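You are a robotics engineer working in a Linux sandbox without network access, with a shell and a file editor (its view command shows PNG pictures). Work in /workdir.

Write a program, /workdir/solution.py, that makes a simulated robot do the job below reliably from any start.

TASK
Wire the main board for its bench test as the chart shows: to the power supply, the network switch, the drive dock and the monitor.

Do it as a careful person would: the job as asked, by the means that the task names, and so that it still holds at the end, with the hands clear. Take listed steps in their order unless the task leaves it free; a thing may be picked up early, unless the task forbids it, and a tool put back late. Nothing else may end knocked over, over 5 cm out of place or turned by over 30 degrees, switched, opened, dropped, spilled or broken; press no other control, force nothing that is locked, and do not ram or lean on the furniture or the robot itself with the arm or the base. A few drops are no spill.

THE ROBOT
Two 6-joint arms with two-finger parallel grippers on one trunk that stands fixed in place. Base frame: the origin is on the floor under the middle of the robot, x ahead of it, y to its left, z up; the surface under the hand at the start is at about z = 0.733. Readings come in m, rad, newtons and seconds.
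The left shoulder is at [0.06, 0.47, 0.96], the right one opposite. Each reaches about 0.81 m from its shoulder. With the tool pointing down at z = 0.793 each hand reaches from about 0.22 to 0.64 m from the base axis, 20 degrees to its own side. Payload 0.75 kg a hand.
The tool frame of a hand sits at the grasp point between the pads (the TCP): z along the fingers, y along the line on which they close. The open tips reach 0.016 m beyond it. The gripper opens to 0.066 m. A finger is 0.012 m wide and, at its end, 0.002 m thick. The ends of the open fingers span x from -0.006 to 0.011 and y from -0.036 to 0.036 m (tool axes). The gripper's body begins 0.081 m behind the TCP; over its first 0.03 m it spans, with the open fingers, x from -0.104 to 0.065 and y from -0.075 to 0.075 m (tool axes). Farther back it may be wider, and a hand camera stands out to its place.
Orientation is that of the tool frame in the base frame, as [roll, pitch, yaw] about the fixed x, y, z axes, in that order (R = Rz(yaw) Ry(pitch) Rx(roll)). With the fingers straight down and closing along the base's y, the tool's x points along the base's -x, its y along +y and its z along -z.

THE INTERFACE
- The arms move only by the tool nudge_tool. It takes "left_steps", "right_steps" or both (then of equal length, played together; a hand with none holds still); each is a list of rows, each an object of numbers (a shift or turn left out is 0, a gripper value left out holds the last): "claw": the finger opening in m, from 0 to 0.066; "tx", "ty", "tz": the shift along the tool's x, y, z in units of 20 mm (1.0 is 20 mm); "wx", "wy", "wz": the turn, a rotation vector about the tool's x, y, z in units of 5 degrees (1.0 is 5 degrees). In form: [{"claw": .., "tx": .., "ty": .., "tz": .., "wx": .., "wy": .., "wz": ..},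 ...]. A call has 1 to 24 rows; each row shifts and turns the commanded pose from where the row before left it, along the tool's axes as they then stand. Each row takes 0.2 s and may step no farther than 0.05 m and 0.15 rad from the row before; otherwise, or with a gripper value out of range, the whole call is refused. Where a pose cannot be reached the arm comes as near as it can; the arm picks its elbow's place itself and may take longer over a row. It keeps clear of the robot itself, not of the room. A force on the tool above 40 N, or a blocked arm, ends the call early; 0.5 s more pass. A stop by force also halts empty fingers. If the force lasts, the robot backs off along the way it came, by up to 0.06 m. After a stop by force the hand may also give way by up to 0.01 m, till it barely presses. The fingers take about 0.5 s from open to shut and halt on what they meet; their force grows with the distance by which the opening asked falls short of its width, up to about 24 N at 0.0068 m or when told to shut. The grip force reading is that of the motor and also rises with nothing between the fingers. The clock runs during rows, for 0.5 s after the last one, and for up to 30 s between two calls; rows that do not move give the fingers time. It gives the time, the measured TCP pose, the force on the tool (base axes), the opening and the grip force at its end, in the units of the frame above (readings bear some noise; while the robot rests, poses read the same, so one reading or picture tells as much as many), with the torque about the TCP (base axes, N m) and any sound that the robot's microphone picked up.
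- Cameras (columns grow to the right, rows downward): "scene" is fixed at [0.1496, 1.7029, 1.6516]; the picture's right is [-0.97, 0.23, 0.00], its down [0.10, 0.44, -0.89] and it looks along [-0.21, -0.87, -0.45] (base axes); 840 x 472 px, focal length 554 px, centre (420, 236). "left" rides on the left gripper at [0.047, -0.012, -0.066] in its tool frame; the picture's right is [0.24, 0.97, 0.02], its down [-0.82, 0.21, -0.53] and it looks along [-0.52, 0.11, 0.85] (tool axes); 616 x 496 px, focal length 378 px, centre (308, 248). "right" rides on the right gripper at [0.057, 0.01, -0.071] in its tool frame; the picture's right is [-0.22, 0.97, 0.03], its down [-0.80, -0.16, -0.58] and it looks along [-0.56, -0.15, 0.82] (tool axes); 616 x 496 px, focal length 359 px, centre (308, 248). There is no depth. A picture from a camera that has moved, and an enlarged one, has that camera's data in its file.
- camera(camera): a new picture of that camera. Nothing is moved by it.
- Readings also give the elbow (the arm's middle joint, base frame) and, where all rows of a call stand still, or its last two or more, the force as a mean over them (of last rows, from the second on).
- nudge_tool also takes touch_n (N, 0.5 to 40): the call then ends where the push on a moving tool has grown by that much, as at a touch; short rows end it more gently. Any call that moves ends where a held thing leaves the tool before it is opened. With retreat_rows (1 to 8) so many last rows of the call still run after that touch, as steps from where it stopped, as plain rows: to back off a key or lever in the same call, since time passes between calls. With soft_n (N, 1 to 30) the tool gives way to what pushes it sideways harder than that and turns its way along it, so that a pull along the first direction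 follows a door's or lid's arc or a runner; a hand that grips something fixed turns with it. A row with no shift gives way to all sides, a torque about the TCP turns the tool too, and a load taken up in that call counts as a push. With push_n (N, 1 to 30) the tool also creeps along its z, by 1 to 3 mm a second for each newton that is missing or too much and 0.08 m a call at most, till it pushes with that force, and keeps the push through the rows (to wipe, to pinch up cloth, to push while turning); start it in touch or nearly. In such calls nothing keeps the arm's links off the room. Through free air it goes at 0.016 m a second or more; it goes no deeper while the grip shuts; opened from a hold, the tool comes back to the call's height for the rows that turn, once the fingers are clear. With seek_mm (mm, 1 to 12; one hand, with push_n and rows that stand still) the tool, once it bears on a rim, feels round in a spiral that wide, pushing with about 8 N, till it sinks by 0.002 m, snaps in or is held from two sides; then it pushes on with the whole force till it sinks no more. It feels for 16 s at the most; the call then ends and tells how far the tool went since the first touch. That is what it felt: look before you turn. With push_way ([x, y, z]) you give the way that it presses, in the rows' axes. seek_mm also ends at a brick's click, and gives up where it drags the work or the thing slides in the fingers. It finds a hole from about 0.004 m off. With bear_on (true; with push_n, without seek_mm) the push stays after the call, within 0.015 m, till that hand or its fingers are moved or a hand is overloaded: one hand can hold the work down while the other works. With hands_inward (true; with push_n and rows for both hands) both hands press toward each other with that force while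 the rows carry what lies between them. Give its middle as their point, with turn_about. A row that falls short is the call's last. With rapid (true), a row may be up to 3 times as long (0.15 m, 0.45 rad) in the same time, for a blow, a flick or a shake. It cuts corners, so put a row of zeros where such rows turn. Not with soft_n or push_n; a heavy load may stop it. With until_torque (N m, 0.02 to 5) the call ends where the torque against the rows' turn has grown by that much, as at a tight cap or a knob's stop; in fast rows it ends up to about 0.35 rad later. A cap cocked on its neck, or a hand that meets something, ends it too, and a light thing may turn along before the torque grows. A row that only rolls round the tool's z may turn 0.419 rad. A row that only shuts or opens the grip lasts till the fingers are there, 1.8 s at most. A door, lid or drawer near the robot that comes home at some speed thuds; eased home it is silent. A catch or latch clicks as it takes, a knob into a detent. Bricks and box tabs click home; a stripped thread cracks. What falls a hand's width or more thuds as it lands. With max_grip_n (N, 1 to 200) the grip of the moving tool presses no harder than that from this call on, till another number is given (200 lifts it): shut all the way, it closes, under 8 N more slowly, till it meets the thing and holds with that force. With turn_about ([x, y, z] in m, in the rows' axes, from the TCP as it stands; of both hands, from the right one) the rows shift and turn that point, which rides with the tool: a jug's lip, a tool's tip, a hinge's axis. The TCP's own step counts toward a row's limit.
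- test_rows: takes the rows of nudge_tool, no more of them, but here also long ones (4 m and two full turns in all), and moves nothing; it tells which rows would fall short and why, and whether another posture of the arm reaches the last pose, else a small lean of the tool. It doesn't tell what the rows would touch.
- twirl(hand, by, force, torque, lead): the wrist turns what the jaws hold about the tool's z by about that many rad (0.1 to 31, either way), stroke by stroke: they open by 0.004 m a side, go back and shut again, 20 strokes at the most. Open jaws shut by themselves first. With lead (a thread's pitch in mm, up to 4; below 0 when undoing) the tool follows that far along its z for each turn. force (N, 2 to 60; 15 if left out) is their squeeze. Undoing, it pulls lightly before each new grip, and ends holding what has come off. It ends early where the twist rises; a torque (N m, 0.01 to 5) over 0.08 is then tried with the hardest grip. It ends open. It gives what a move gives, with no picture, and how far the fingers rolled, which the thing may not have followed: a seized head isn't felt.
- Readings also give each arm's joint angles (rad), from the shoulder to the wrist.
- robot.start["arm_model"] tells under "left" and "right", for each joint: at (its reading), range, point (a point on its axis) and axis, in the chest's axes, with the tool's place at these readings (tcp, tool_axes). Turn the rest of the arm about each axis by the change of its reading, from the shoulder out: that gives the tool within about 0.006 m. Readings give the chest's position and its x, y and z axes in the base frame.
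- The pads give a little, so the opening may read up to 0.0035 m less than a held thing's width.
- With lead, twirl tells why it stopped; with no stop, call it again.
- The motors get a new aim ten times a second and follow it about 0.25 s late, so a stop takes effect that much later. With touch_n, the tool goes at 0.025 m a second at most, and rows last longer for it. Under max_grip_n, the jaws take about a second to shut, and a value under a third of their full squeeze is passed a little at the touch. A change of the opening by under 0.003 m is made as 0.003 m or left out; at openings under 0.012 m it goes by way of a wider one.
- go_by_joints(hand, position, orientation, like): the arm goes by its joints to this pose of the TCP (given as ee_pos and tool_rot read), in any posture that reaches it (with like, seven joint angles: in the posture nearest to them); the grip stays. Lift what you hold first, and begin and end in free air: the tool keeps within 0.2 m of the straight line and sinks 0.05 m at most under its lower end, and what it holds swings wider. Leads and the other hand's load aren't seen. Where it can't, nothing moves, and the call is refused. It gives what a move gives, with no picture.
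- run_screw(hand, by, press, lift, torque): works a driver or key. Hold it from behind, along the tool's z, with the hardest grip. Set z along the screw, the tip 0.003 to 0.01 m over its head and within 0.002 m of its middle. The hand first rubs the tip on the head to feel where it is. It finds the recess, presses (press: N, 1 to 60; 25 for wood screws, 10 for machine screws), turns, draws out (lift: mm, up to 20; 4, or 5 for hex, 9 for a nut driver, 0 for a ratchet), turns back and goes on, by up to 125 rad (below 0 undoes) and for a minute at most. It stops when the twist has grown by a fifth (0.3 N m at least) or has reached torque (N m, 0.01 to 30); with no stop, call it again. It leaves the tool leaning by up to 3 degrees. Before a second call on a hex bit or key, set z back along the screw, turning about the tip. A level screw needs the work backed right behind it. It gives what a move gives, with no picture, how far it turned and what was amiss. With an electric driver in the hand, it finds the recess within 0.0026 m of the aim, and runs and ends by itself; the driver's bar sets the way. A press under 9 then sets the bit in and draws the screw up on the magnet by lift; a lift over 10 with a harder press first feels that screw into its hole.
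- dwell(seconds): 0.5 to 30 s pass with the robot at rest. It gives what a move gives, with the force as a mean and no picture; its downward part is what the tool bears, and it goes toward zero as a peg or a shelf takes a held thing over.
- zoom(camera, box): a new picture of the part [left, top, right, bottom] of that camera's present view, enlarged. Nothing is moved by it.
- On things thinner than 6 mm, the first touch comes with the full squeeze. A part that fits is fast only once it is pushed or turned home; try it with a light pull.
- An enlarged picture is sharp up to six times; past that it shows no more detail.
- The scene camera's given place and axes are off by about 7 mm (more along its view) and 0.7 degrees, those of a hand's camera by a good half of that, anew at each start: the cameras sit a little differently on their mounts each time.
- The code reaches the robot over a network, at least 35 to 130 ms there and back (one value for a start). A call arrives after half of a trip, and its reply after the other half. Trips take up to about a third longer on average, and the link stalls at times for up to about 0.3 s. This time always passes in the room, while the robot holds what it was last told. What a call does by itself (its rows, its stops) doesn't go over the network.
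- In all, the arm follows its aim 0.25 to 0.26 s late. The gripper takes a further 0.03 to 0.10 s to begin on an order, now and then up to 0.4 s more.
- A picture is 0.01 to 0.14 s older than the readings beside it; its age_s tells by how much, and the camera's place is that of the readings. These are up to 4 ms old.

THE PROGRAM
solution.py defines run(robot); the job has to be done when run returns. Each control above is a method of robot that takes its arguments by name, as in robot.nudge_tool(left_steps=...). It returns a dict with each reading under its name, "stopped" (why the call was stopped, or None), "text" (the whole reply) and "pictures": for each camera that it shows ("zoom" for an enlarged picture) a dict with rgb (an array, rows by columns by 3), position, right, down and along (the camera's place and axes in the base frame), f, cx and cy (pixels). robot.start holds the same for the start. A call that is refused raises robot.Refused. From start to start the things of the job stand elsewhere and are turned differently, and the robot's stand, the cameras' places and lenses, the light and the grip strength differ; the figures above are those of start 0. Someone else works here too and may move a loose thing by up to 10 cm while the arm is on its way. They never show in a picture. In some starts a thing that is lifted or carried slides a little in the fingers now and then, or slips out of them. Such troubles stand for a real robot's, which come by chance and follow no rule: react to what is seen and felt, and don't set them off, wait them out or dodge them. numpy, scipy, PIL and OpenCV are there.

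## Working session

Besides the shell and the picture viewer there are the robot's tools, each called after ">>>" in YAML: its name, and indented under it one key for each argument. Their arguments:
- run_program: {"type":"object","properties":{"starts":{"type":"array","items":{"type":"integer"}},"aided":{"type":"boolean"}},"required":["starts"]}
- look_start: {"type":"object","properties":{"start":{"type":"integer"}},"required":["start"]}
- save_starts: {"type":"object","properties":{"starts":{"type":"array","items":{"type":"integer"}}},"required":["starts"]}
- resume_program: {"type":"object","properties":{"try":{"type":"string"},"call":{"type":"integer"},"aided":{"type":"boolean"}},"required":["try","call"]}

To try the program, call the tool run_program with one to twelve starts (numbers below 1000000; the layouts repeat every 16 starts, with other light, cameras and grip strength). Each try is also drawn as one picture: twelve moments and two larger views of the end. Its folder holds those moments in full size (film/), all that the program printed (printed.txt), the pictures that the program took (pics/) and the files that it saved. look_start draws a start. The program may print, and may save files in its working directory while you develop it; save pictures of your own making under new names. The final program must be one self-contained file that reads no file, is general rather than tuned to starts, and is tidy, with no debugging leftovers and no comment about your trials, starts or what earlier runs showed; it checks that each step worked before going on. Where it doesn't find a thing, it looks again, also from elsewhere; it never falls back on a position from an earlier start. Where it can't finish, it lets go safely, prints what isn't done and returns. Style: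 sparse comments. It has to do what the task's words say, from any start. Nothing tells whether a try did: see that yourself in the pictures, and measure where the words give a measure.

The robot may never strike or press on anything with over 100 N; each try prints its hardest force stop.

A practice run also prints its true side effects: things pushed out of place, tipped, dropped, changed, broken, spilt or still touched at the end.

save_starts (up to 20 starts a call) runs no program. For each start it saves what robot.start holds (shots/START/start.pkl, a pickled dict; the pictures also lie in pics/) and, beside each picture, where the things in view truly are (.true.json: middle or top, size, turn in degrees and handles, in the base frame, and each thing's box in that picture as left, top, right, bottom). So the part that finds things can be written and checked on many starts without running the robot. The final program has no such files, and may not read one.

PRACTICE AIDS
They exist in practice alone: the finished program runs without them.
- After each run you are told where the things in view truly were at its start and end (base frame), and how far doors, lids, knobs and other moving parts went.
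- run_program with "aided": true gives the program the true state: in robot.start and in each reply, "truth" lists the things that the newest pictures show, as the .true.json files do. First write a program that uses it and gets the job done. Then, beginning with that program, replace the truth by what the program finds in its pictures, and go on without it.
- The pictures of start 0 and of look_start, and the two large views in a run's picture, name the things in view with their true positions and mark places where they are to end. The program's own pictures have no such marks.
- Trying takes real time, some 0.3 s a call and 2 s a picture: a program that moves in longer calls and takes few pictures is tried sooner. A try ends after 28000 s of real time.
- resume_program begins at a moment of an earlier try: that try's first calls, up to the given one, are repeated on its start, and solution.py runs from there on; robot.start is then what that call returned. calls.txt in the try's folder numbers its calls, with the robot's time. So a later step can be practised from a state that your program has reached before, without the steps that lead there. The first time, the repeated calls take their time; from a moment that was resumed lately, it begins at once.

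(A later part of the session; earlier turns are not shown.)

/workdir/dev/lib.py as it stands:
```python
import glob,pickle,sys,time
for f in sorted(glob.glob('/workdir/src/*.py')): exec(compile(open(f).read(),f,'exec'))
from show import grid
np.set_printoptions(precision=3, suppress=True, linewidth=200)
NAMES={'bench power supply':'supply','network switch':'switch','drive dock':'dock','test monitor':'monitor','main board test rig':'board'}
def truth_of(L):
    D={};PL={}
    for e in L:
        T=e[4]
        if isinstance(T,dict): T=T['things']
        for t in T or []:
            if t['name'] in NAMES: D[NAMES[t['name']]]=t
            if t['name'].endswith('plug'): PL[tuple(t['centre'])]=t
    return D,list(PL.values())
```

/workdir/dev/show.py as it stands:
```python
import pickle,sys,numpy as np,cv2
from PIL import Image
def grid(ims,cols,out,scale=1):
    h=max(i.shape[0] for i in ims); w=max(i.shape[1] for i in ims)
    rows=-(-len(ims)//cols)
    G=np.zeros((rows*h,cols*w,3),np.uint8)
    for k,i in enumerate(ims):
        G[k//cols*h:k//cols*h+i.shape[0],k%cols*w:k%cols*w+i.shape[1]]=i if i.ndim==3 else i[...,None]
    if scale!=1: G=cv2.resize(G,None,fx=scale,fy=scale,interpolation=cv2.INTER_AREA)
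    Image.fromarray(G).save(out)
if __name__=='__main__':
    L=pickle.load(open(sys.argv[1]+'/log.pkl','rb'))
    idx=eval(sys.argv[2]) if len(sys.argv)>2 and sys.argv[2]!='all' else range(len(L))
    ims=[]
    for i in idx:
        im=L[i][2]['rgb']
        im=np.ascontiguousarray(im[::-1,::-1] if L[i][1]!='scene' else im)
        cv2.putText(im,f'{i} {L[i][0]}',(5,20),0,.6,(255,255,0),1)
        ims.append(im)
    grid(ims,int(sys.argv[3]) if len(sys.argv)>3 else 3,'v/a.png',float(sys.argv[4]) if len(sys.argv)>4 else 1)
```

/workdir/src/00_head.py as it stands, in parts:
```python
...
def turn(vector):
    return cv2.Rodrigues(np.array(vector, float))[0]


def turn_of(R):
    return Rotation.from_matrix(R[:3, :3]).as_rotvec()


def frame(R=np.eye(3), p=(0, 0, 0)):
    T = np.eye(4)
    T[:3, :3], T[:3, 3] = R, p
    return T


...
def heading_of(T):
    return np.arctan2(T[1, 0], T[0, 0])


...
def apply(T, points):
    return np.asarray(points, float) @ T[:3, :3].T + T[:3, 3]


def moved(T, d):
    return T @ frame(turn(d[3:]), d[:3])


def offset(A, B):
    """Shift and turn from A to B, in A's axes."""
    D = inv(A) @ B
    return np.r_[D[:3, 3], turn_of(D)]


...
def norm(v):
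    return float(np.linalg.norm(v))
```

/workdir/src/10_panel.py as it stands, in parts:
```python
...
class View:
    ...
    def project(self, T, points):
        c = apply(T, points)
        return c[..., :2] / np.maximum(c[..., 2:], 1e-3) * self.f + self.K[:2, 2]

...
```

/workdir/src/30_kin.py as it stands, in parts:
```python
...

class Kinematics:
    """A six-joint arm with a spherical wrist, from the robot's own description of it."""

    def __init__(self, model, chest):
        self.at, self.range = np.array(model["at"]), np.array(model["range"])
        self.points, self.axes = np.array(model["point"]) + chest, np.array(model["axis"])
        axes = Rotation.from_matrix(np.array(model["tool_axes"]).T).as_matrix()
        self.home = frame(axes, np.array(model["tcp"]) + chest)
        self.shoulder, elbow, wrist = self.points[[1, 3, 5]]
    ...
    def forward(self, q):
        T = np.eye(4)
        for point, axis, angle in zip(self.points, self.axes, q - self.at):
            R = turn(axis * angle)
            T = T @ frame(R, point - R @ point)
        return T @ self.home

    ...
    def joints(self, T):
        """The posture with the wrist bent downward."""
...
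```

>>> run_program:
  starts: [0,1]
  aided: true

```text
start 0: the program ran to its end; ended at 260 s after 285 calls; force stops 0; side effects: none; picture: runs/007_start0/film.png
truly, at the start (base frame, m): red lead middle [0.308, 0.162, 0.735]; red plug middle [0.397, 0.229, 0.74], turned -92.0 degrees; red plug middle [0.442, 0.159, 0.74], turned -63.0 degrees; yellow lead middle [0.392, 0.048, 0.737]; yellow plug middle [0.519, 0.085, 0.74], turned -100.0 degrees; yellow plug middle [0.496, 0.054, 0.74], turned -83.0 degrees; blue lead middle [0.301, -0.038, 0.737]; blue plug middle [0.414, -0.027, 0.74], turned -118.0 degrees; blue plug middle [0.407, -0.128, 0.739], turned -117.0 degrees; white lead middle [0.362, -0.32, 0.736]; white plug middle [0.494, -0.302, 0.74], turned -92.0 degrees; white plug middle [0.457, -0.39, 0.74], turned -108.0 degrees; drive dock middle [0.594, -0.279, 0.794], turned -87.0 degrees; test monitor middle [0.59, -0.427, 0.833], turned -95.0 degrees; main board test rig middle [0.588, -0.082, 0.76], turned -90.0 degrees; network switch middle [0.626, 0.112, 0.77], turned -92.0 degrees
truly, at the end (base frame, m): red lead middle [0.308, 0.162, 0.735]; red plug middle [0.397, 0.229, 0.74], turned -92.0 degrees; red plug middle [0.442, 0.159, 0.74], turned -63.0 degrees; yellow lead middle [0.392, 0.048, 0.737]; yellow plug middle [0.519, 0.085, 0.74], turned -100.0 degrees; yellow plug middle [0.496, 0.054, 0.74], turned -83.0 degrees; blue lead middle [0.301, -0.038, 0.737]; blue plug middle [0.414, -0.027, 0.74], turned -118.0 degrees; blue plug middle [0.407, -0.128, 0.739], turned -117.0 degrees; white lead middle [0.362, -0.32, 0.736]; white plug middle [0.494, -0.302, 0.74], turned -92.0 degrees; white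 plug middle [0.457, -0.39, 0.74], turned -108.0 degrees; test monitor middle [0.59, -0.427, 0.833], turned -95.0 degrees; wireless card middle [0.57, 0.494, 0.746], turned -95.0 degrees; bench power supply middle [0.592, 0.293, 0.796], turned -97.0 degrees; drive dock middle [0.594, -0.279, 0.794], turned -87.0 degrees

start 1: the program ran to its end; ended at 249 s after 285 calls; force stops 0; side effects: none; picture: runs/007_start1/film.png
truly, at the start (base frame, m): red lead middle [0.274, 0.239, 0.735]; red plug middle [0.382, 0.298, 0.741], turned -80.0 degrees; red plug middle [0.399, 0.21, 0.741], turned -86.0 degrees; yellow lead middle [0.334, 0.068, 0.739]; yellow plug middle [0.479, 0.12, 0.741], turned -80.0 degrees; yellow plug middle [0.42, 0.012, 0.741], turned -84.0 degrees; blue lead middle [0.282, -0.053, 0.737]; blue plug middle [0.382, -0.047, 0.74], turned -119.0 degrees; blue plug middle [0.402, -0.116, 0.74], turned -91.0 degrees; white lead middle [0.325, -0.256, 0.737]; white plug middle [0.455, -0.277, 0.741], turned -122.0 degrees; white plug middle [0.397, -0.351, 0.741], turned -102.0 degrees; network switch middle [0.608, 0.134, 0.77], turned -107.0 degrees; drive dock middle [0.585, -0.263, 0.793], turned -96.0 degrees; main board test rig middle [0.582, -0.062, 0.761], turned -100.0 degrees; bench power supply middle [0.61, 0.299, 0.796], turned -132.0 degrees
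truly, at the end (base frame, m): red lead middle [0.274, 0.239, 0.735]; red plug middle [0.382, 0.298, 0.741], turned -80.0 degrees; red plug middle [0.399, 0.21, 0.741], turned -86.0 degrees; yellow lead middle [0.334, 0.068, 0.739]; yellow plug middle [0.479, 0.12, 0.741], turned -80.0 degrees; yellow plug middle [0.42, 0.012, 0.741], turned -84.0 degrees; blue lead middle [0.282, -0.053, 0.737]; blue plug middle [0.382, -0.047, 0.74], turned -119.0 degrees; blue plug middle [0.402, -0.116, 0.74], turned -91.0 degrees; white lead middle [0.325, -0.256, 0.737]; white plug middle [0.455, -0.277, 0.741], turned -122.0 degrees; white plug middle [0.397, -0.351, 0.741], turned -102.0 degrees; test monitor middle [0.557, -0.396, 0.831], turned -97.0 degrees; wireless card middle [0.566, 0.524, 0.748], turned -96.0 degrees; bench power supply middle [0.61, 0.299, 0.796], turned -132.0 degrees; drive dock middle [0.585, -0.263, 0.793], turned -96.0 degrees
```

```bash
cd /workdir && cat >> dev/lib.py <<'E'
def plot(series,out='v/a.png',W=1400,H=130):
    ims=[]
    for name,curves in series:
        im=np.full((H,W,3),255,np.uint8); curves=[np.asarray(c,float) for c in curves]
        lo=min(c.min() for c in curves); hi=max(c.max() for c in curves)+1e-9
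        Y=lambda v:(H-8-(v-lo)/(hi-lo)*(H-16))
        if lo<0<hi: cv2.line(im,(0,int(Y(0))),(W,int(Y(0))),(200,200,200))
        for c,col in zip(curves,[(200,0,0),(0,0,220),(0,150,0),(200,120,0)]):
            pts=np.c_[np.linspace(2,W-2,len(c)),Y(c)].astype(np.int32); cv2.polylines(im,[pts],False,col,1,cv2.LINE_AA)
            for p in pts: cv2.circle(im,tuple(p),2,col,-1)
        cv2.putText(im,f'{name} {lo:.2f}..{hi:.2f}',(5,14),0,.45,(0,0,0)); im[-1]=0
        ims.append(im)
    grid(ims,1,out)
def read_pose(r,h): return frame(Rotation.from_euler('xyz',r[h+'_tool_rot']).as_matrix(),r[h+'_ee_pos'])
E
cat > dev/t.py <<'E'
from lib import *
st=0
L=pickle.load(open(f'runs/007_start{st}/log.pkl','rb'))
S=pickle.load(open(f'shots/{st}/start.pkl','rb'))
h='left'
K=Kinematics(S['arm_model'][h],np.array(S['chest position']))
E=[e for e in L if e[0]==h]
qc=np.array([K.joints(frame(e[2],e[1])) for e in E]); qr=np.array([K.joints(read_pose(e[3],h)) for e in E]); qj=np.array([e[3][h+'_joint angles'] for e in E])
pc=np.array([e[1] for e in E]); pr=np.array([e[3][h+'_ee_pos'] for e in E])
plot([('xyz'[j],[np.clip((pc[:,j]-pc[0,j])*1e3,-15,15),np.clip((pr[:,j]-pc[0,j])*1e3,-15,15)]) for j in range(3)]+[(f'q{j+1}',[np.clip((qc[:,j]-qc[0,j])*1e3,-50,50),np.clip((qr[:,j]-qc[0,j])*1e3,-50,50),(qr[:,j]-qc[:,j])*1e3]) for j in (0,1,3,4,5,6)])
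E
python3 dev/t.py
```

```text
(no output)
```

View /workdir/v/a.png

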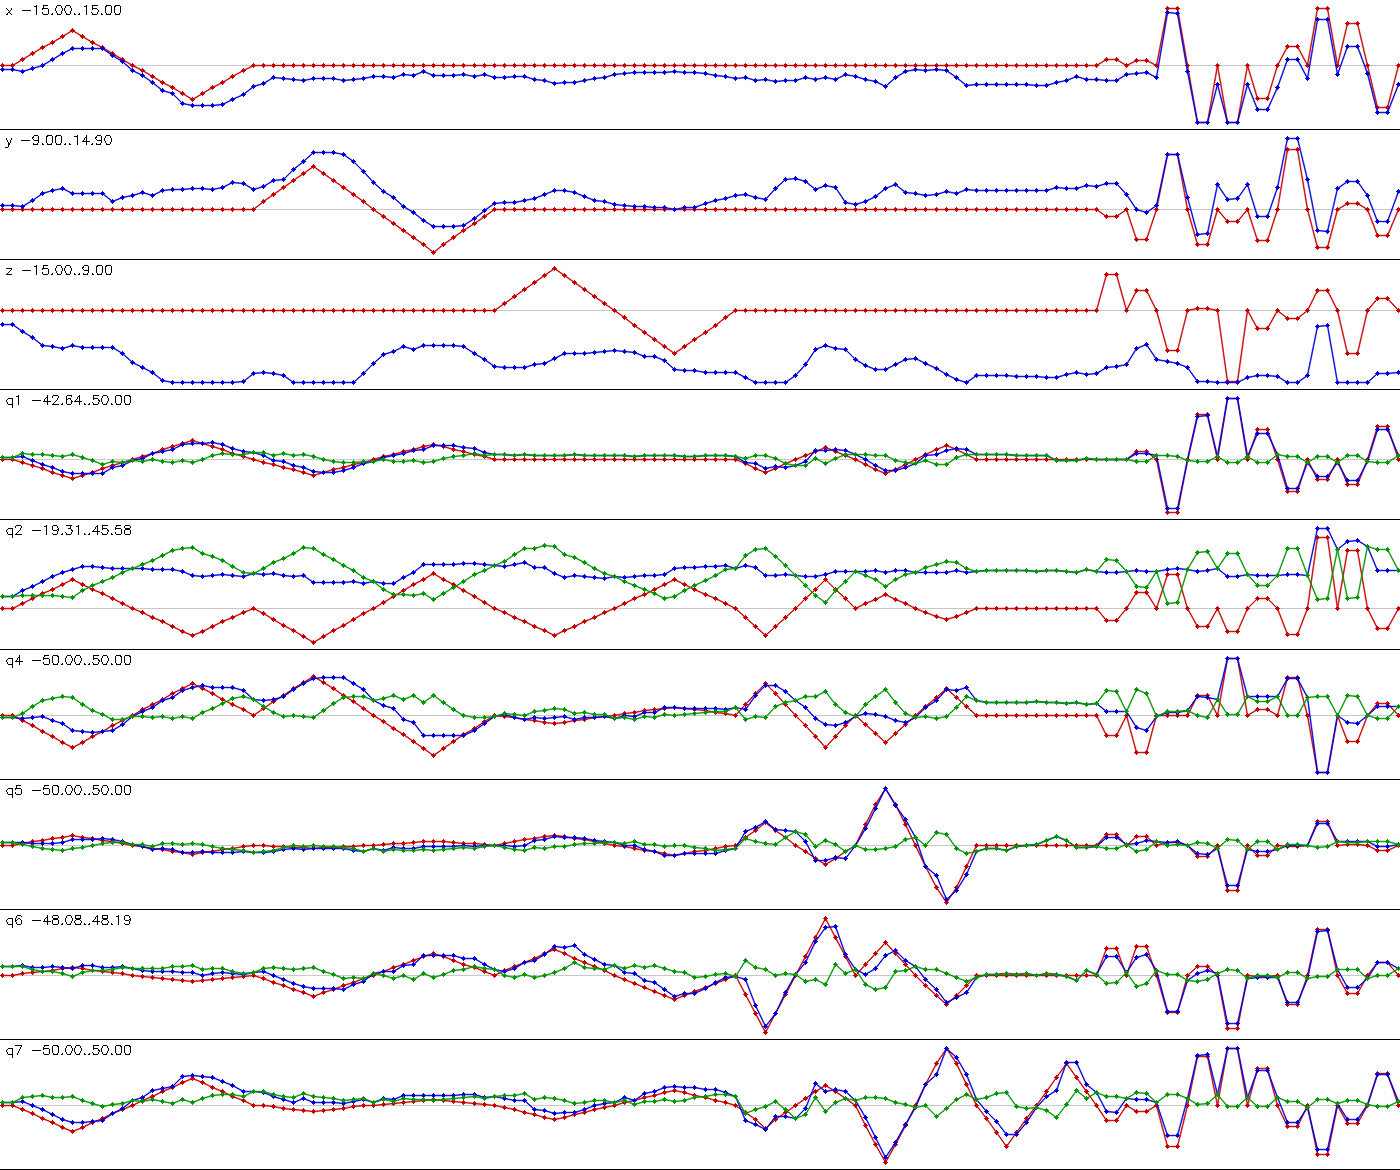

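```bash
cd /workdir && cat > dev/t.py <<'E'
from lib import *
ims=[]
for st in (0,1):
  L=pickle.load(open(f'runs/007_start{st}/log.pkl','rb'))
  S=pickle.load(open(f'shots/{st}/start.pkl','rb'))
  for h in ('left','right'):
    K=Kinematics(S['arm_model'][h],np.array(S['chest position']))
    E=[e for e in L if e[0]==h]
    qc=np.array([K.joints(frame(e[2],e[1])) for e in E]); qr=np.array([K.joints(read_pose(e[3],h)) for e in E]); qj=np.array([e[3][h+'_joint angles'] for e in E])
    print(st,h,'qj-qr mean',((qj-qr).mean(0)*1e3).round(1),'sd',((qj-qr).std(0)*1e3).round(2))
    d=(qj-qc)*1e3; m=np.diff(qj,axis=0)*1e3
    for j in (0,1,3,4,5,6):
        up=d[1:,j][m[:,j]>2.5]; dn=d[1:,j][m[:,j]<-2.5]
        print('  q',j+1,'up %.1f±%.1f  down %.1f±%.1f'%(up.mean(),up.std(),dn.mean(),dn.std()))
        im=np.full((230,230,3),255,np.uint8)
        pts=(np.c_[qc[:,j]-qc[0,j],-(qj[:,j]-np.median(qj[:,j]))]*1e3*3.5+115).astype(np.int32)
        cv2.polylines(im,[pts[:110]],False,(0,0,200),1,cv2.LINE_AA)
        for p in pts[110:]: cv2.circle(im,tuple(p),2,(200,0,0),-1)
        im[0]=0; im[:,0]=0; ims.append(im)
grid(ims,6,'v/a.png')
E
python3 dev/t.py
```

```text
0 left qj-qr mean [-0.2 -0.3  0.  -0.2  1.2  0.8 -2.1] sd [0.61 0.7  0.   0.94 1.04 1.16 1.31]
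  q 1 up -1.6±1.4  down 2.8±1.1
  q 2 up 6.5±1.0  down 33.7±1.3
  q 4 up -1.7±1.6  down 15.6±2.7
  q 5 up -0.7±3.2  down 4.2±3.6
  q 6 up -1.6±3.6  down 5.7±2.1
  q 7 up -1.6±3.8  down 4.0±3.8
0 right qj-qr mean [-0.1 -0.6  0.  -0.3  2.   1.3 -2.8] sd [0.86 0.76 0.   0.77 1.76 1.02 2.23]
  q 1 up -3.8±1.6  down 2.9±1.9
  q 2 up 2.2±1.4  down 22.7±1.8
  q 4 up -1.2±1.9  down 11.7±2.5
  q 5 up 2.1±3.9  down 7.5±3.8
  q 6 up -0.2±3.8  down 6.6±3.5
  q 7 up -6.6±5.0  down -0.5±5.1
1 left qj-qr mean [-0.2  0.6  0.  -0.   0.9 -0.1 -1.5] sd [0.67 0.7  0.   1.12 1.12 1.18 1.32]
  q 1 up -2.7±0.9  down 2.9±0.8
  q 2 up 6.3±1.8  down 34.4±2.7
  q 4 up -0.3±3.0  down 14.3±3.1
  q 5 up 0.1±4.1  down 4.1±2.5
  q 6 up -3.5±3.0  down 5.1±3.1
  q 7 up -2.4±3.4  down 3.1±3.7
1 right qj-qr mean [-0.3 -0.1  0.   0.1  1.3  0.4 -2. ] sd [0.74 0.81 0.   0.8  1.66 1.14 1.99]
  q 1 up -2.9±1.6  down 2.9±1.4
  q 2 up 3.2±1.1  down 23.9±1.6
  q 4 up -1.1±2.0  down 13.8±2.2
  q 5 up 1.6±3.7  down 4.1±4.6
  q 6 up -1.8±2.8  down 3.8±3.0
  q 7 up -3.7±4.2  down -0.6±5.0
```

View /workdir/v/a.png

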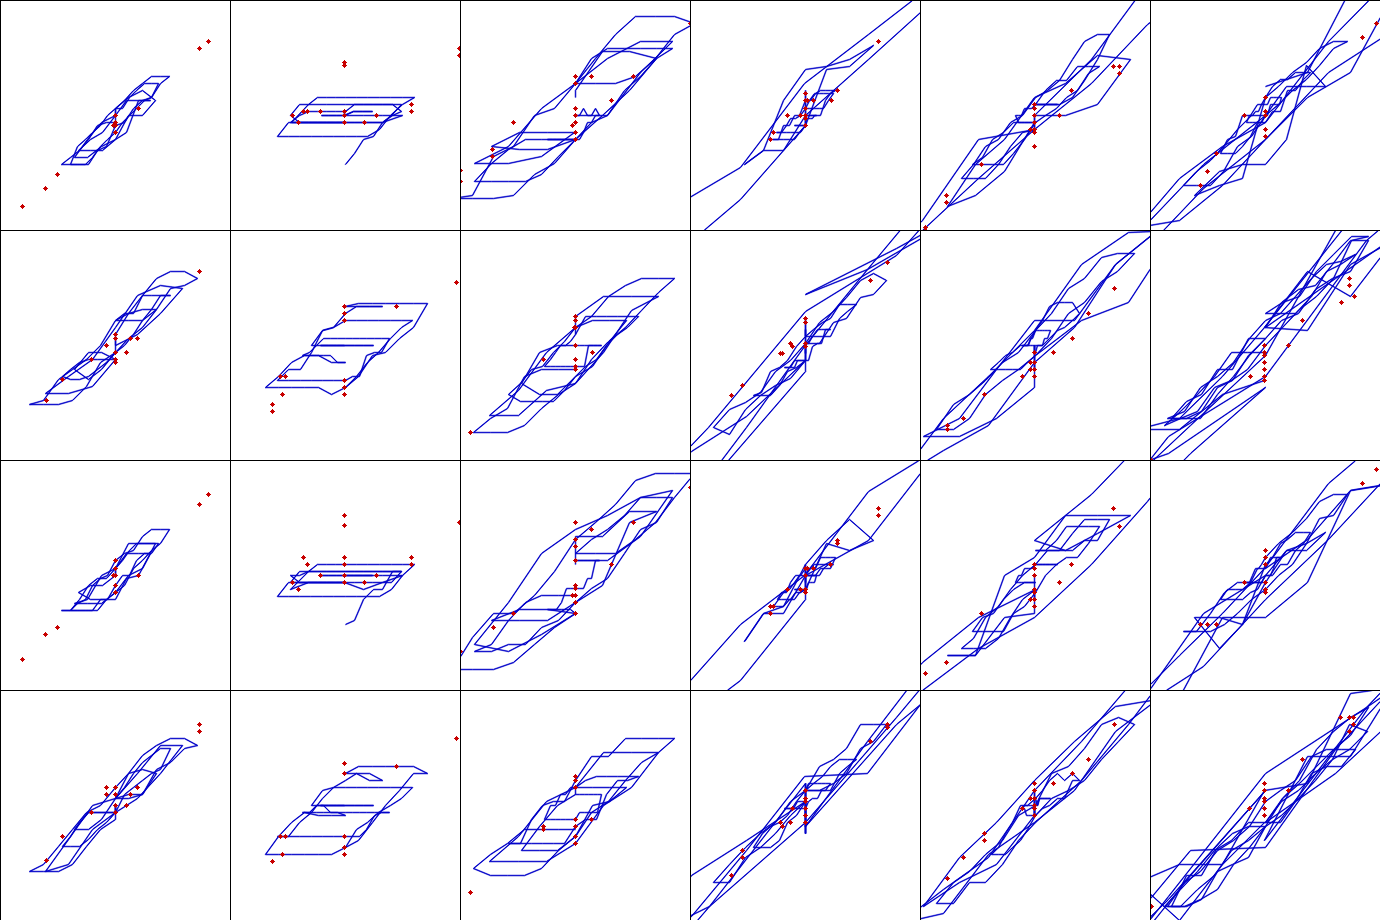

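```bash
cd /workdir && head -8 runs/007_start0/calls.txt | cut -c1-300; cat > dev/t.py <<'E'
from lib import *
ser=[]
for st in (0,1):
  L=pickle.load(open(f'runs/007_start{st}/log.pkl','rb'))
  S=pickle.load(open(f'shots/{st}/start.pkl','rb'))
  for h in ('left','right'):
    K=Kinematics(S['arm_model'][h],np.array(S['chest position']))
    E=[e for e in L if e[0]==h]
    qc=np.array([K.joints(frame(e[2],e[1])) for e in E]); qj=np.array([e[3][h+'_joint angles'] for e in E])
    d=(qj-qc); m=np.diff(qj,axis=0)*1e3
    lo=np.array([d[1:,j][m[:,j]>2.5].mean() if j!=2 else 0 for j in range(7)]); hi=np.array([d[1:,j][m[:,j]<-2.5].mean() if j!=2 else 0 for j in range(7)])
    pred=np.clip(qj[:-1],qc[1:]+lo,qc[1:]+hi)
    e=np.array([np.r_[(K.forward(a)[:3,3]-K.forward(b)[:3,3]),turn_of(K.forward(a)[:3,:3]@K.forward(b)[:3,:3].T)] for a,b in zip(qj[1:],pred)])*1e3
    print(st,h,e.std(0).round(2), 'diff',(np.diff(e,axis=0).std(0)/1.414).round(2))
    ser+=[('pos',e[:,:3].T),('rot',e[:,3:].T)]
    if st==0 and h=='right':
        for k in range(110,119): print(E[k][3][h+'_ee_pos'],E[k][3][h+'_tool_rot'],E[k][3][h+'_joint angles'],E[k][3][h+'_force'],E[k][3][h+'_wrist_torque'])
plot(ser,H=110)
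E
python3 dev/t.py
```

```text
1 1.5 s go_by_joints
2 3.3 s go_by_joints
3 4.1 s nudge_tool
4 5.9 s nudge_tool
5 6.7 s nudge_tool
6 7.5 s nudge_tool
7 8.3 s nudge_tool
8 9.0 s nudge_tool
0 left [0.44 0.53 0.56 1.97 1.81 1.97] diff [0.41 0.48 0.55 1.71 1.63 1.61]
0 right [0.43 0.51 0.42 1.71 1.65 2.87] diff [0.4  0.44 0.38 1.43 1.54 2.39]
[0.395, -0.3042, 0.8454] [-3.124, 0.354, -3.131] [0.565, 0.155, 0.0, 2.213, -0.412, 0.515, 0.892] [0.6, -0.6, -5.4] [0.11, -0.14, 0.07]
[0.395, -0.3042, 0.8455] [-3.124, 0.354, -3.131] [0.565, 0.155, 0.0, 2.213, -0.412, 0.515, 0.892] [1.1, 0.5, -5.3] [0.07, -0.15, 0.09]
[0.3982, -0.3024, 0.8466] [-3.136, 0.372, 3.14] [0.565, 0.154, 0.0, 2.213, -0.429, 0.497, 0.916] [0.8, 0.2, 2.2] [-0.08, 0.13, -0.08]
[0.3986, -0.3063, 0.8456] [-3.131, 0.365, -3.133] [0.553, 0.155, 0.0, 2.215, -0.417, 0.497, 0.887] [6.2, 3.8, -4.8] [0.06, -0.1, 0.12]
[0.3986, -0.3063, 0.8456] [-3.131, 0.365, -3.133] [0.553, 0.155, 0.0, 2.215, -0.417, 0.497, 0.887] [4.2, 3.0, -4.0] [0.06, -0.08, 0.08]
[0.3976, -0.3032, 0.846] [-3.136, 0.37, -3.141] [0.564, 0.154, 0.0, 2.217, -0.429, 0.497, 0.916] [0.0, -0.5, 1.3] [-0.08, 0.14, -0.11]
[0.4105, -0.2935, 0.8361] [-3.133, 0.366, -3.14] [0.567, 0.222, 0.0, 2.159, -0.436, 0.494, 0.925] [-4.4, -3.4, 2.2] [-0.1, 0.13, -0.06]
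[0.4106, -0.2934, 0.8361] [-3.133, 0.366, -3.14] [0.567, 0.222, 0.0, 2.157, -0.436, 0.492, 0.925] [-3.0, -3.1, 2.1] [-0.07, 0.14, -0.05]
[0.3983, -0.3017, 0.8405] [-3.129, 0.365, -3.136] [0.567, 0.175, 0.0, 2.21, -0.436, 0.49, 0.922] [5.5, 3.5, -3.2] [-0.01, -0.08, 0.05]
1 left [0.46 0.56 0.66 1.67 1.69 1.85] diff [0.44 0.45 0.59 1.29 1.65 1.58]
1 right [0.48 0.48 0.39 1.78 1.67 2.59] diff [0.44 0.45 0.38 1.73 1.69 2.01]
```

View /workdir/v/a.png

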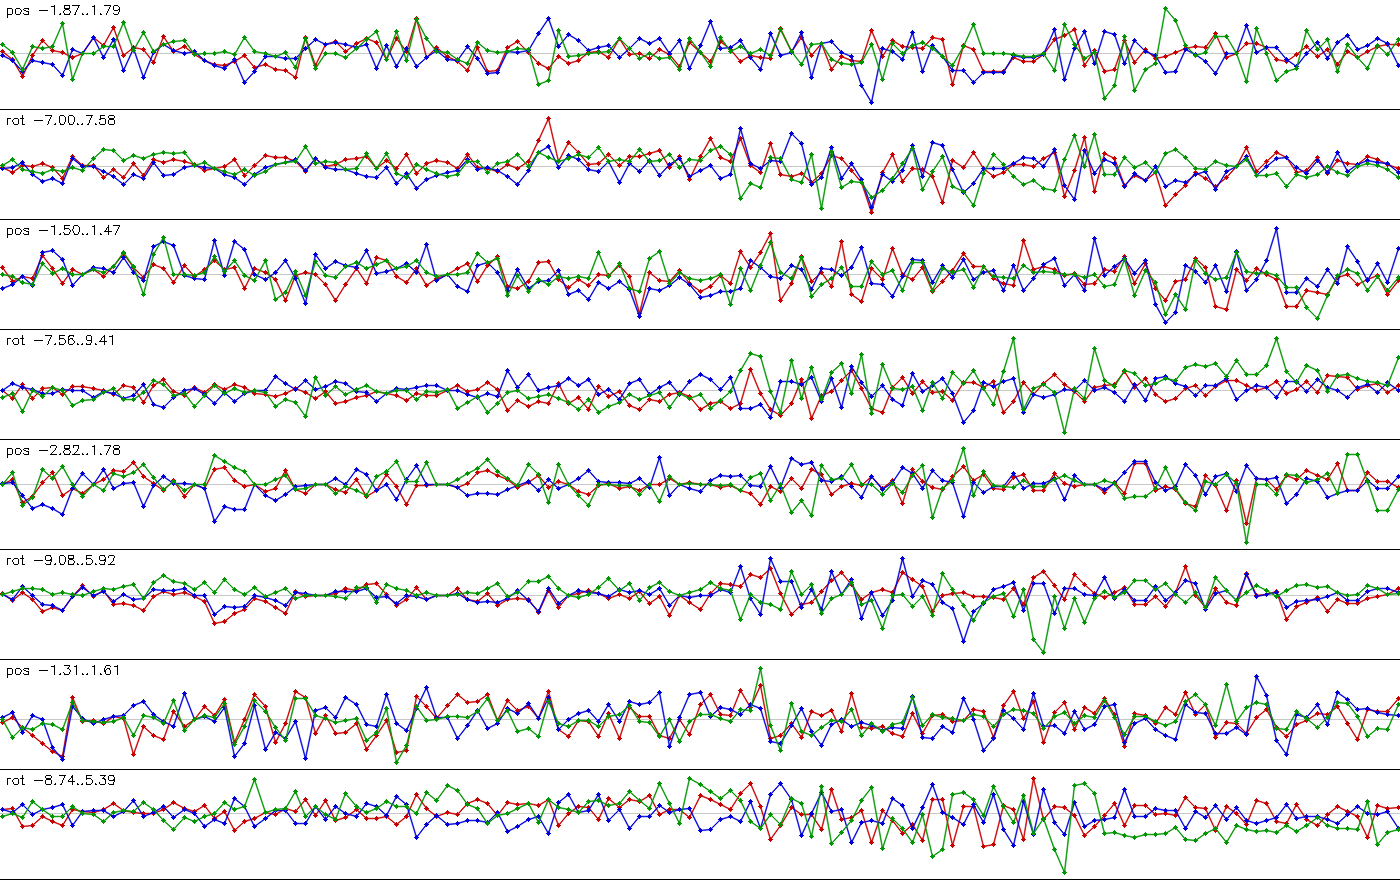

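```bash
cd /workdir && cat >> src/30_kin.py <<'E'

    def jacobian(self, q):
        """Shift of the TCP and turn of the tool, in base axes, per turn of each joint."""
        T, points, axes = np.eye(4), [], []
        for point, axis, angle in zip(self.points, self.axes, q - self.at):
            points.append(apply(T, point))
            axes.append(T[:3, :3] @ axis)
            R = turn(axis * angle)
            T = T @ frame(R, point - R @ point)
        return np.c_[np.cross(axes, apply(T, self.home[:3, 3]) - points), axes].T * MOVING
E
sed -i 's/^class Kinematics:/MOVING = np.array([1, 1, 0, 1, 1, 1, 1])\n\n\nclass Kinematics:/' src/30_kin.py
cat > dev/t.py <<'E'
from lib import *
for st in (0,1):
  L=pickle.load(open(f'runs/007_start{st}/log.pkl','rb'))
  S=pickle.load(open(f'shots/{st}/start.pkl','rb'))
  for h in ('left','right'):
    K=Kinematics(S['arm_model'][h],np.array(S['chest position']))
    E=[e for e in L if e[0]==h]
    qc=np.array([K.joints(frame(e[2],e[1])) for e in E]); qj=np.array([K.joints(read_pose(e[3],h)) for e in E])
    tau=np.array([K.jacobian(q).T@np.r_[e[3][h+'_force'],e[3][h+'_wrist_torque']] for q,e in zip(qj,E)])
    print(st,h)
    for j in (0,1,3,4,5,6):
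        d=(qj-qc)[:,j]; a,b=np.polyfit(d,tau[:,j],1)
        print('  q%d K %.0f (ratio %.0f) centre %.1f  res %.2f  range %.2f %.2f'%(j+1,a,tau[:,j].std()/d.std(),-b/a*1e3,(tau[:,j]-a*d-b).std(),*np.percentile(tau[:,j],[8,92])))
E
python3 dev/t.py
```

```text
0 left
  q1 K 43 (ratio 158) centre -1.7  res 0.41  range -0.51 0.67
  q2 K 33 (ratio 89) centre 10.9  res 0.76  range -0.92 1.38
  q4 K 216 (ratio 237) centre 7.3  res 0.73  range -2.37 2.38
  q5 K -7 (ratio 40) centre 2.2  res 0.14  range -0.17 0.21
  q6 K -82 (ratio 229) centre -1.3  res 0.94  range -1.69 1.35
  q7 K -1 (ratio 9) centre 7.2  res 0.04  range -0.06 0.06
0 right
  q1 K 37 (ratio 86) centre -0.4  res 0.25  range -0.39 0.37
  q2 K 47 (ratio 82) centre 5.5  res 0.54  range -0.61 1.26
  q4 K 201 (ratio 221) centre 5.6  res 0.55  range -1.75 1.85
  q5 K -2 (ratio 23) centre 8.2  res 0.10  range -0.13 0.16
  q6 K -43 (ratio 134) centre 0.1  res 0.57  range -0.93 0.82
  q7 K -3 (ratio 7) centre 0.4  res 0.04  range -0.06 0.06
1 left
  q1 K 21 (ratio 135) centre -4.4  res 0.40  range -0.47 0.68
  q2 K 38 (ratio 80) centre 11.0  res 0.66  range -0.97 1.21
  q4 K 206 (ratio 231) centre 7.2  res 0.68  range -2.10 2.01
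  q5 K -4 (ratio 44) centre 6.0  res 0.12  range -0.16 0.20
  q6 K -69 (ratio 183) centre -1.9  res 0.81  range -1.48 1.12
  q7 K -1 (ratio 9) centre 4.2  res 0.04  range -0.05 0.06
1 right
  q1 K 38 (ratio 99) centre -0.5  res 0.29  range -0.44 0.45
  q2 K 43 (ratio 81) centre 5.6  res 0.56  range -0.47 1.30
  q4 K 210 (ratio 222) centre 6.3  res 0.48  range -1.90 1.88
  q5 K -0 (ratio 28) centre 41.6  res 0.11  range -0.14 0.15
  q6 K -56 (ratio 178) centre -0.6  res 0.63  range -1.01 0.89
  q7 K -1 (ratio 9) centre 3.8  res 0.05  range -0.06 0.07
```

```bash
cd /workdir && ls runs/006_start13 runs/006_start13/pics; cat runs/006_start13/pics/003*.json | head -c 900; echo; cat runs/006_start13/calls.txt | head -8; df -h . | tail -1; du -sh runs; python3 -c "
import pickle
S=pickle.load(open('shots/0/start.pkl','rb')); print(S['arm_model']['left'])
import numpy as np
for s in range(20):
    S=pickle.load(open(f'shots/{s}/start.pkl','rb')); print(np.round(S['left_ee_pos'],2),np.round(S['right_ee_pos'],2),end='; ')
L=pickle.load(open('dev/lay.pkl','rb')); print(type(L)); print(str(L[0])[:900])
"
```

```text
runs/006_start13:
calls.txt
film
film.png
log.pkl
pics
printed.txt
solution.py

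runs/006_start13/pics:
000_left.json
000_left.png
000_right.json
000_right.png
000_scene.json
000_scene.png
003_left.json
003_left.png
005_left.json
005_left.png
006_zoom.json
006_zoom.png
009_left.json
009_left.png
010_zoom.json
010_zoom.png
012_left.json
012_left.png
016_right.json
016_right.png
018_right.json
018_right.png
019_zoom.json
019_zoom.png
021_right.json
021_right.png
022_zoom.json
022_zoom.png
025_right.json
025_right.png
{"position": [0.4245, 0.2796, 1.2087], "right": [-0.0385, 0.9749, -0.2193], "down": [-0.3006, 0.198, 0.933], "along": [0.953, 0.1018, 0.2854], "f": 366.1, "cx": 308.0, "cy": 248.0, "age_s": 0.054}
1 1.9 s go_by_joints
2 3.1 s nudge_tool
3 3.3 s camera
4 4.8 s nudge_tool
5 4.9 s camera
6 5.1 s zoom
7 6.9 s nudge_tool
8 7.2 s camera
/dev/vda        252G  2.0G   80G   3% /
444M	runs
{'at': [1.0849, 0.4667, 0.0, 0.95923, 0.0007, 1.73451, 1.07966], 'range': [[-3.05433, 3.05433], [-1.81514, 1.22173], [0.0, 0.0], [0.03491, 3.10669], [-3.05433, 3.05433], [-1.8326, 2.19911], [-3.05433, 3.05433]], 'point': [[0.06, 0.47, -0.0481], [0.06, 0.47, 0.0], [0.06, 0.47, 0.0], [0.1479, 0.3036, 0.2411], [0.2403, 0.1286, 0.27], [0.2865, 0.0411, 0.2844], [0.2855, 0.0428, 0.1797]], 'axis': [[0.0, 0.0, -1.0], [0.8843, 0.467, 0.0], [0.0, 0.0, 0.0], [0.8843, 0.467, 0.0], [-0.4621, 0.875, -0.1443], [0.8843, 0.4669, -0.0008], [0.0095, -0.0164, 0.9998]], 'slides': [False, False, False, False, False, False, False], 'tcp': [0.2847, 0.0444, 0.0847], 'tool_axes': [[-1.0, 0.0046, 0.0088], [0.0047, 0.9999, 0.0164], [-0.0087, 0.0164, -0.9998]]}
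[0.28 0.04 1.04] [ 0.39 -0.27  1.06]; [0.33 0.14 1.04] [ 0.31 -0.16  1.04]; [0.33 0.13 1.01] [ 0.32 -0.14  1.  ]; [0.36 0.21 1.  ] [ 0.34 -0.1   0.99]; [0.28 0.07 1.06] [ 0.35 -0.23  1.04]; [0.27 0.11 1.07] [ 0.39 -0.14  0.96]; [0.39 0.14 0.97] [ 0.36 -0.21  1.06]; [0.32 0.15 1.06] [ 0.32 -0.14  1.05]; [0.37 0.33 1.02] [ 0.35 -0.04  0.95]; [0.39 0.37 0.99] [ 0.28 -0.05  1.07]; [0.27 0.1  1.07] [ 0.26 -0.13  1.08]; [0.4  0.23 0.99] [ 0.33 -0.13  1.05]; [0.34 0.09 0.98] [ 0.37 -0.2   1.04]; [0.35 0.06 1.01] [ 0.35 -0.23  1.  ]; [0.33 0.13 1.04] [ 0.31 -0.16  1.05]; [0.37 0.19 1.  ] [ 0.28 -0.09  1.05]; [0.34 0.08 0.97] [ 0.33 -0.26  1.08]; [0.33 0.12 1.02] [ 0.35 -0.22  1.  ]; [0.36 0.22 1.  ] [ 0.26 -0.12  1.08]; [0.38 0.16 0.99] [ 0.39 -0.15  0.96]; <class 'dict'>
({'dock': array([[ 0.99862953, -0.05233596,  0.        ,  0.53085938],
       [ 0.05233596,  0.99862953,  0.        , -0.28230906],
       [ 0.        ,  0.        ,  1.        ,  0.7758    ],
       [ 0.        ,  0.        ,  0.        ,  1.        ]]), 'monitor': array([[ 0.9961947 ,  0.08715574,  0.        ,  0.52701333],
       [-0.08715574,  0.9961947 ,  0.        , -0.42148938],
       [ 0.        ,  0.        ,  1.        ,  0.7758    ],
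       [ 0.        ,  0.        ,  0.        ,  1.        ]]), 'board': array([[ 1.        ,  0.        ,  0.        ,  0.52477273],
       [ 0.        ,  1.        ,  0.        , -0.082     ],
       [ 0.        ,  0.        ,  1.        ,  0.7758    ],
       [ 0.        ,  0.        ,  0.        ,  1.        ]]), 'switch': array([[ 0.99939083,  0.0348995 ,  0.        ,  0.56281124],
       [-0.0348995 ,  0.99939083,  0.        ,  0.1142066 ],
```

```bash
cd /workdir && cat > src/30_kin.py <<'E'


# ---------------------------------------------------------------- arms

class Kinematics:
    """A six-joint arm with a spherical wrist, from the robot's own description of it."""

    def __init__(self, model, chest):
        axes = np.array(model["axis"])
        self.shoulder, elbow, wrist = np.array(model["point"])[[1, 3, 5]] + chest
        self.upper, self.fore = norm(elbow - self.shoulder), norm(wrist - elbow)
        self.hand = norm(np.add(model["tcp"], chest) - wrist)
        out = np.cross(axes[1], [0, 0, 1]) @ (elbow - self.shoulder)
        self.upper_zero = np.arctan2(elbow[2] - self.shoulder[2], out) + model["at"][1]
        self.sense = np.sign(axes[0, 2])

    def forward(self, q):
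        upper, fore = self.upper_zero - q[1], np.pi / 2 - q[1] - q[2]
        swing = turn([0, 0, self.sense * q[0]])
        wrist = swing @ [self.upper * np.cos(upper) + self.fore * np.cos(fore), 0,
                         self.upper * np.sin(upper) + self.fore * np.sin(fore)]
        M = (swing @ turn([0, -fore, 0]) @ turn([self.sense * q[3], 0, 0]) @ turn([0, q[4], 0])
             @ turn([self.sense * q[5], 0, 0]))
        return frame(M[:, ::-1] * (-1, 1, 1), self.shoulder + wrist + self.hand * M[:, 0])

    def wrist(self, T):
        return T[:3, 3] - self.hand * T[:3, 2] - self.shoulder

    def stretch(self, T):
        return norm(self.wrist(T)) / (self.upper + self.fore)

    def joints(self, T):
        """The posture with the wrist bent downward."""
        w = self.wrist(T)
        d, a, b = norm(w), self.upper, self.fore
        azimuth, rise = np.arctan2(w[1], w[0]), np.arcsin(w[2] / d)
        upper = rise + np.arccos(np.clip((a * a + d * d - b * b) / (2 * a * d), -1, 1))
        fore = rise - np.arccos(np.clip((b * b + d * d - a * a) / (2 * b * d), -1, 1))
        M = (turn([0, 0, azimuth]) @ turn([0, -fore, 0])).T @ np.c_[T[:3, 2], T[:3, 1], -T[:3, 0]]
        lift = self.upper_zero - upper
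        return np.array([self.sense * azimuth, lift, np.pi / 2 - lift - fore,
                         self.sense * np.arctan2(M[1, 0], -M[2, 0]), np.arccos(np.clip(M[0, 0], -1, 1)),
                         self.sense * np.arctan2(M[0, 1], M[0, 2])])

    def jacobian(self, q):
        """Shift and turn of the tool, in its own axes, per turn of each joint."""
        T = self.forward(q)
        return np.array([offset(T, self.forward(q + d)) for d in 1e-5 * np.eye(6)]).T / 1e-5

    def route(self, a, b, step):
        """Postures from a to b that keep the TCP on a straight line."""
        start, end = self.forward(a)[:3, 3], self.forward(b)[:3, 3]
        n = int(max(norm(end - start) / step, abs(b - a).max() / (4 * step))) + 1
        postures = []
        for u in np.arange(1, n + 1) / n:
            q = a + u * (b - a)
            for _ in range(2):
                J = self.jacobian(q)[:3, :3]
                miss = apply(inv(self.forward(q)), start + u * (end - start))
                q[:3] += np.linalg.solve(J.T @ J + 1e-3 * np.eye(3), J.T @ miss)
            postures.append(q)
        return postures


def tool_turn(heading, pitch):
    """Fingers pointing down and, by pitch, forward along the heading; the camera is behind them."""
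    return turn([0, 0, heading]) @ turn([0, -pitch, 0]) @ np.diag([-1.0, 1, -1])


def as_row(d):
    return dict(zip(("tx", "ty", "tz", "wx", "wy", "wz"), np.r_[d[:3] / 0.02, d[3:] / (5 * DEG)].tolist()))


class Arm:
    """One arm with its camera. Poses given and returned are true ones, not those that the motors read."""

    def __init__(self, robot, hand):
        self.robot, self.hand, self.reply = robot, hand, robot.start
        self.kin = Kinematics(robot.start["arm_model"][hand], np.array(robot.start["chest position"]))
        self.take(robot.start)
        self.command = self.read
        self.lens = View(robot.start["pictures"][hand])
        self.given_mount = inv(self.read) @ self.lens.pose
        self.errors = np.zeros(13)  # six joint offsets, shoulder sag, camera mount
        self.drag = np.zeros((2, 6))  # correction of the lag, for falling and rising joints

    def take(self, reply):
        self.reply = reply
        self.read = frame(Rotation.from_euler("xyz", reply[self.hand + "_tool_rot"]).as_matrix(),
                          reply[self.hand + "_ee_pos"])
        self.q = self.kin.joints(self.read)
        self.width = reply[self.hand + "_gripper_width"]
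        self.force = np.array(reply[self.hand + "_force"])

    def reach(self, q):
        return self.kin.upper * np.cos(self.kin.upper_zero - q[1]) + self.kin.fore * np.sin(q[1] + q[2])

    def misread(self, q):
        return self.errors[:6] + np.eye(6)[1] * self.errors[6] * self.reach(q)

    def true_pose(self, q):
        return self.kin.forward(q + self.misread(q))

    def posture(self, T):
        q = self.kin.joints(T)
        return q - self.misread(q - self.misread(q))

    @property
    def pose(self):
        return self.true_pose(self.q)

    @property
    def mount(self):
        return moved(self.given_mount, self.errors[7:])

    def lag(self, q, way):
        """Where each joint comes to rest against its command, by weight and friction, after moving this way."""
        r = self.reach(q)
        sag = np.array([0, 0.045 * r, 0.0065, 0, 0.002, 0])
        friction = np.array([0.0028, 0.002 + 0.026 * r, 0.0075, 0.002, 0.0035, 0.0025])
        return sag - way * friction + self.drag.mean(axis=0) + way * (self.drag[1] - self.drag[0]) / 2

    def jump(self, T):
        """A move by joints through free air; it also makes the commanded pose known again."""
        q = self.posture(T)
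        T = self.kin.forward(q)
        self.take(self.robot.go_by_joints(
            hand=self.hand, position=T[:3, 3].tolist(), like=np.insert(q, 2, 0).tolist(),
            orientation=Rotation.from_matrix(T[:3, :3]).as_euler("xyz").tolist()))
        self.command = T

    def play(self, commands):
        """Sends joint commands as rows. False if the robot stopped on the way."""
        rows = []
        for q in commands:
            goal = self.kin.forward(q)
            d = offset(self.command, goal)
            for left in range(int(max(norm(d[:3]) / 0.045, norm(d[3:]) / 0.14)) + 1, 0, -1):
                d = offset(self.command, goal) / left
                rows.append(as_row(d))
                self.command = moved(self.command, d)
        for k in range(0, len(rows), 24):
            self.take(self.robot.nudge_tool(**{self.hand + "_steps": rows[k:k + 24]}))
            if self.reply["stopped"]:
                self.command = self.kin.forward(self.q - self.lag(self.q, 0))
                return False
        return True

    def move(self, *poses, step=0.02):
        """Goes through the poses, leading each joint by its lag."""
        q, way, commands = self.q, np.zeros(6), []
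        for T in poses:
            for ahead in self.kin.route(q, self.posture(T), step):
                way = np.clip(way + (ahead - q) / 0.0006, -1, 1)
                q = ahead
                commands.append(q - self.lag(q, way))
        q0 = self.q  #D
        if not self.play(commands):
            return False
        TRACE.append(("move", self.hand, q0, q, way, commands[-1], self.q))  #D
        miss = np.clip(self.q - q, -0.01, 0.01) * (abs(way) == 1)
        self.drag += miss * np.where([way < 0, way > 0], 0.4, 0.15)
        return True

    def settle(self, T, within, tries=4):
        for _ in range(tries):
            d = offset(self.pose, T)
            if norm(d[:3]) < within and norm(d[3:]) < 15 * within:
                return True
            self.move(T, step=0.01)
        return norm(offset(self.pose, T)[:3]) < 2 * within

    def claw(self, opening):
        self.take(self.robot.nudge_tool(**{self.hand + "_steps": [{"claw": float(opening)}] * 2}))

    def picture(self, reply, name):
        view = View(reply["pictures"][name])
        self.q = view.q = self.kin.joints(view.pose @ inv(self.given_mount))
        view.arm, view.pose = self, self.pose @ self.mount
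        return view

    def look(self, points=None, margin=25):
        """A picture, enlarged about these points if any are given."""
        if points is None:
            return self.picture(self.robot.camera(camera=self.hand), self.hand)
        size = np.array(self.lens.grey.shape[::-1])
        uv = np.clip(self.lens.project(inv(self.pose @ self.mount), points), 0, size)
        half = size / 2 * np.clip(((np.ptp(uv, axis=0) + 2 * margin) / size).max(), 1 / 5, 1)
        middle = np.clip((uv.min(axis=0) + uv.max(axis=0)) / 2, half, size - half)
        box = np.r_[middle - half, middle + half].round().astype(int).tolist()
        return self.picture(self.robot.zoom(camera=self.hand, box=box), "zoom")
E
cat > dev/debug.py <<'E'

# ======== development only
import pickle, traceback, time
np.set_printoptions(precision=2, suppress=True, linewidth=200)
TRACE = []
NOTES = []
class Tap:
    def __init__(s, robot):
        s.robot = robot; s.start = robot.start; s.Refused = robot.Refused; s.calls = []
    def __getattr__(s, name):
        def call(**kw):
            try:
                r = getattr(s.robot, name)(**kw)
            except s.Refused as e:
                s.calls.append((name, kw, {'refused': str(e)})); note('REFUSED', name, e); raise
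            s.calls.append((name, kw, {k: ({c: {a: b for a, b in p.items() if a != 'rgb'} for c, p in v.items()} if k == 'pictures' else v) for k, v in r.items()}))
            extra = [l for l in r['text'].split('\n') if l.strip() and not l.startswith(('time', 'left_', 'right_', 'chest'))] if name not in ('camera', 'zoom') else []
            if extra: note('  !', ' | '.join(extra)[:260])
            return r
        return call
TAP = None
def note(*a):
    NOTES.append('%d ' % (len(TAP.calls) if TAP else 0) + ' '.join('%.2f' % x if isinstance(x, (float, np.floating)) else str(x) for x in a))
def mmdeg(d): return np.r_[d[:3] / MM, d[3:] / DEG].round(1)
def xyh(T): return '(%.0f %.0f %.1f h%.1f)' % (*(T[:3, 3] / MM), heading_of(T) / DEG)
_run = run
def run(robot):
    global TAP
    TAP = Tap(robot); t0 = time.process_time()
    try:
        _run(TAP)
    except Exception:
        note(traceback.format_exc()); print(traceback.format_exc()[-600:])
    finally:
        note('cpu', time.process_time() - t0)
        if not getattr(robot, 'offline', False):
            pickle.dump((robot.start, TAP.calls, TRACE), open('log.pkl', 'wb'))
            open('notes.txt', 'w').write('\n'.join(NOTES) + '\n')
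E
cat > dev/e6.py <<'E'

SURVEY = [(0.29, 0.04, 0.92, -7, 38), (0.36, 0.10, 0.90, -40, 28), (0.36, 0.06, 0.93, -7, 10), (0.37, 0.16, 0.92, 40, 28),
          (0.36, 0.22, 0.93, -7, 10), (0.29, 0.22, 0.92, -7, 38), (0.36, 0.38, 0.93, -7, 10), (0.33, 0.36, 0.93, 5, 28), (0.38, 0.46, 0.93, -35, 22)]
def run(robot):
    arms = {h: Arm(robot, h) for h in SIDE}
    for h in ('right', 'left'):
        arms[h].jump(frame(tool_turn(0, 0), (0.33, SIDE[h] * 0.42, 0.98)))
    for h, arm in arms.items():
        s = SIDE[h]
        for x, y, z, hd, p in SURVEY[::-1]:
            arm.move(frame(tool_turn(s * hd * DEG, p * DEG), (x, s * y, z)), step=0.03)
            arm.look()
            note(h, arm.q)
        arm.jump(frame(tool_turn(0, 0), (0.33, s * 0.42, 0.98)))
E
cat > dev/build.sh <<'E'
#!/bin/bash
# build.sh [experiment]  -> debug build ; build.sh final
cd /workdir
if [ "$1" = final ]; then cat src/*.py | grep -v '#D$' > solution.py
else cat src/*.py $1 dev/debug.py > solution.py; fi
python3 -m py_compile solution.py && wc -l solution.py
E
chmod +x dev/build.sh; dev/build.sh dev/e6.py
```

```text
764 solution.py
```

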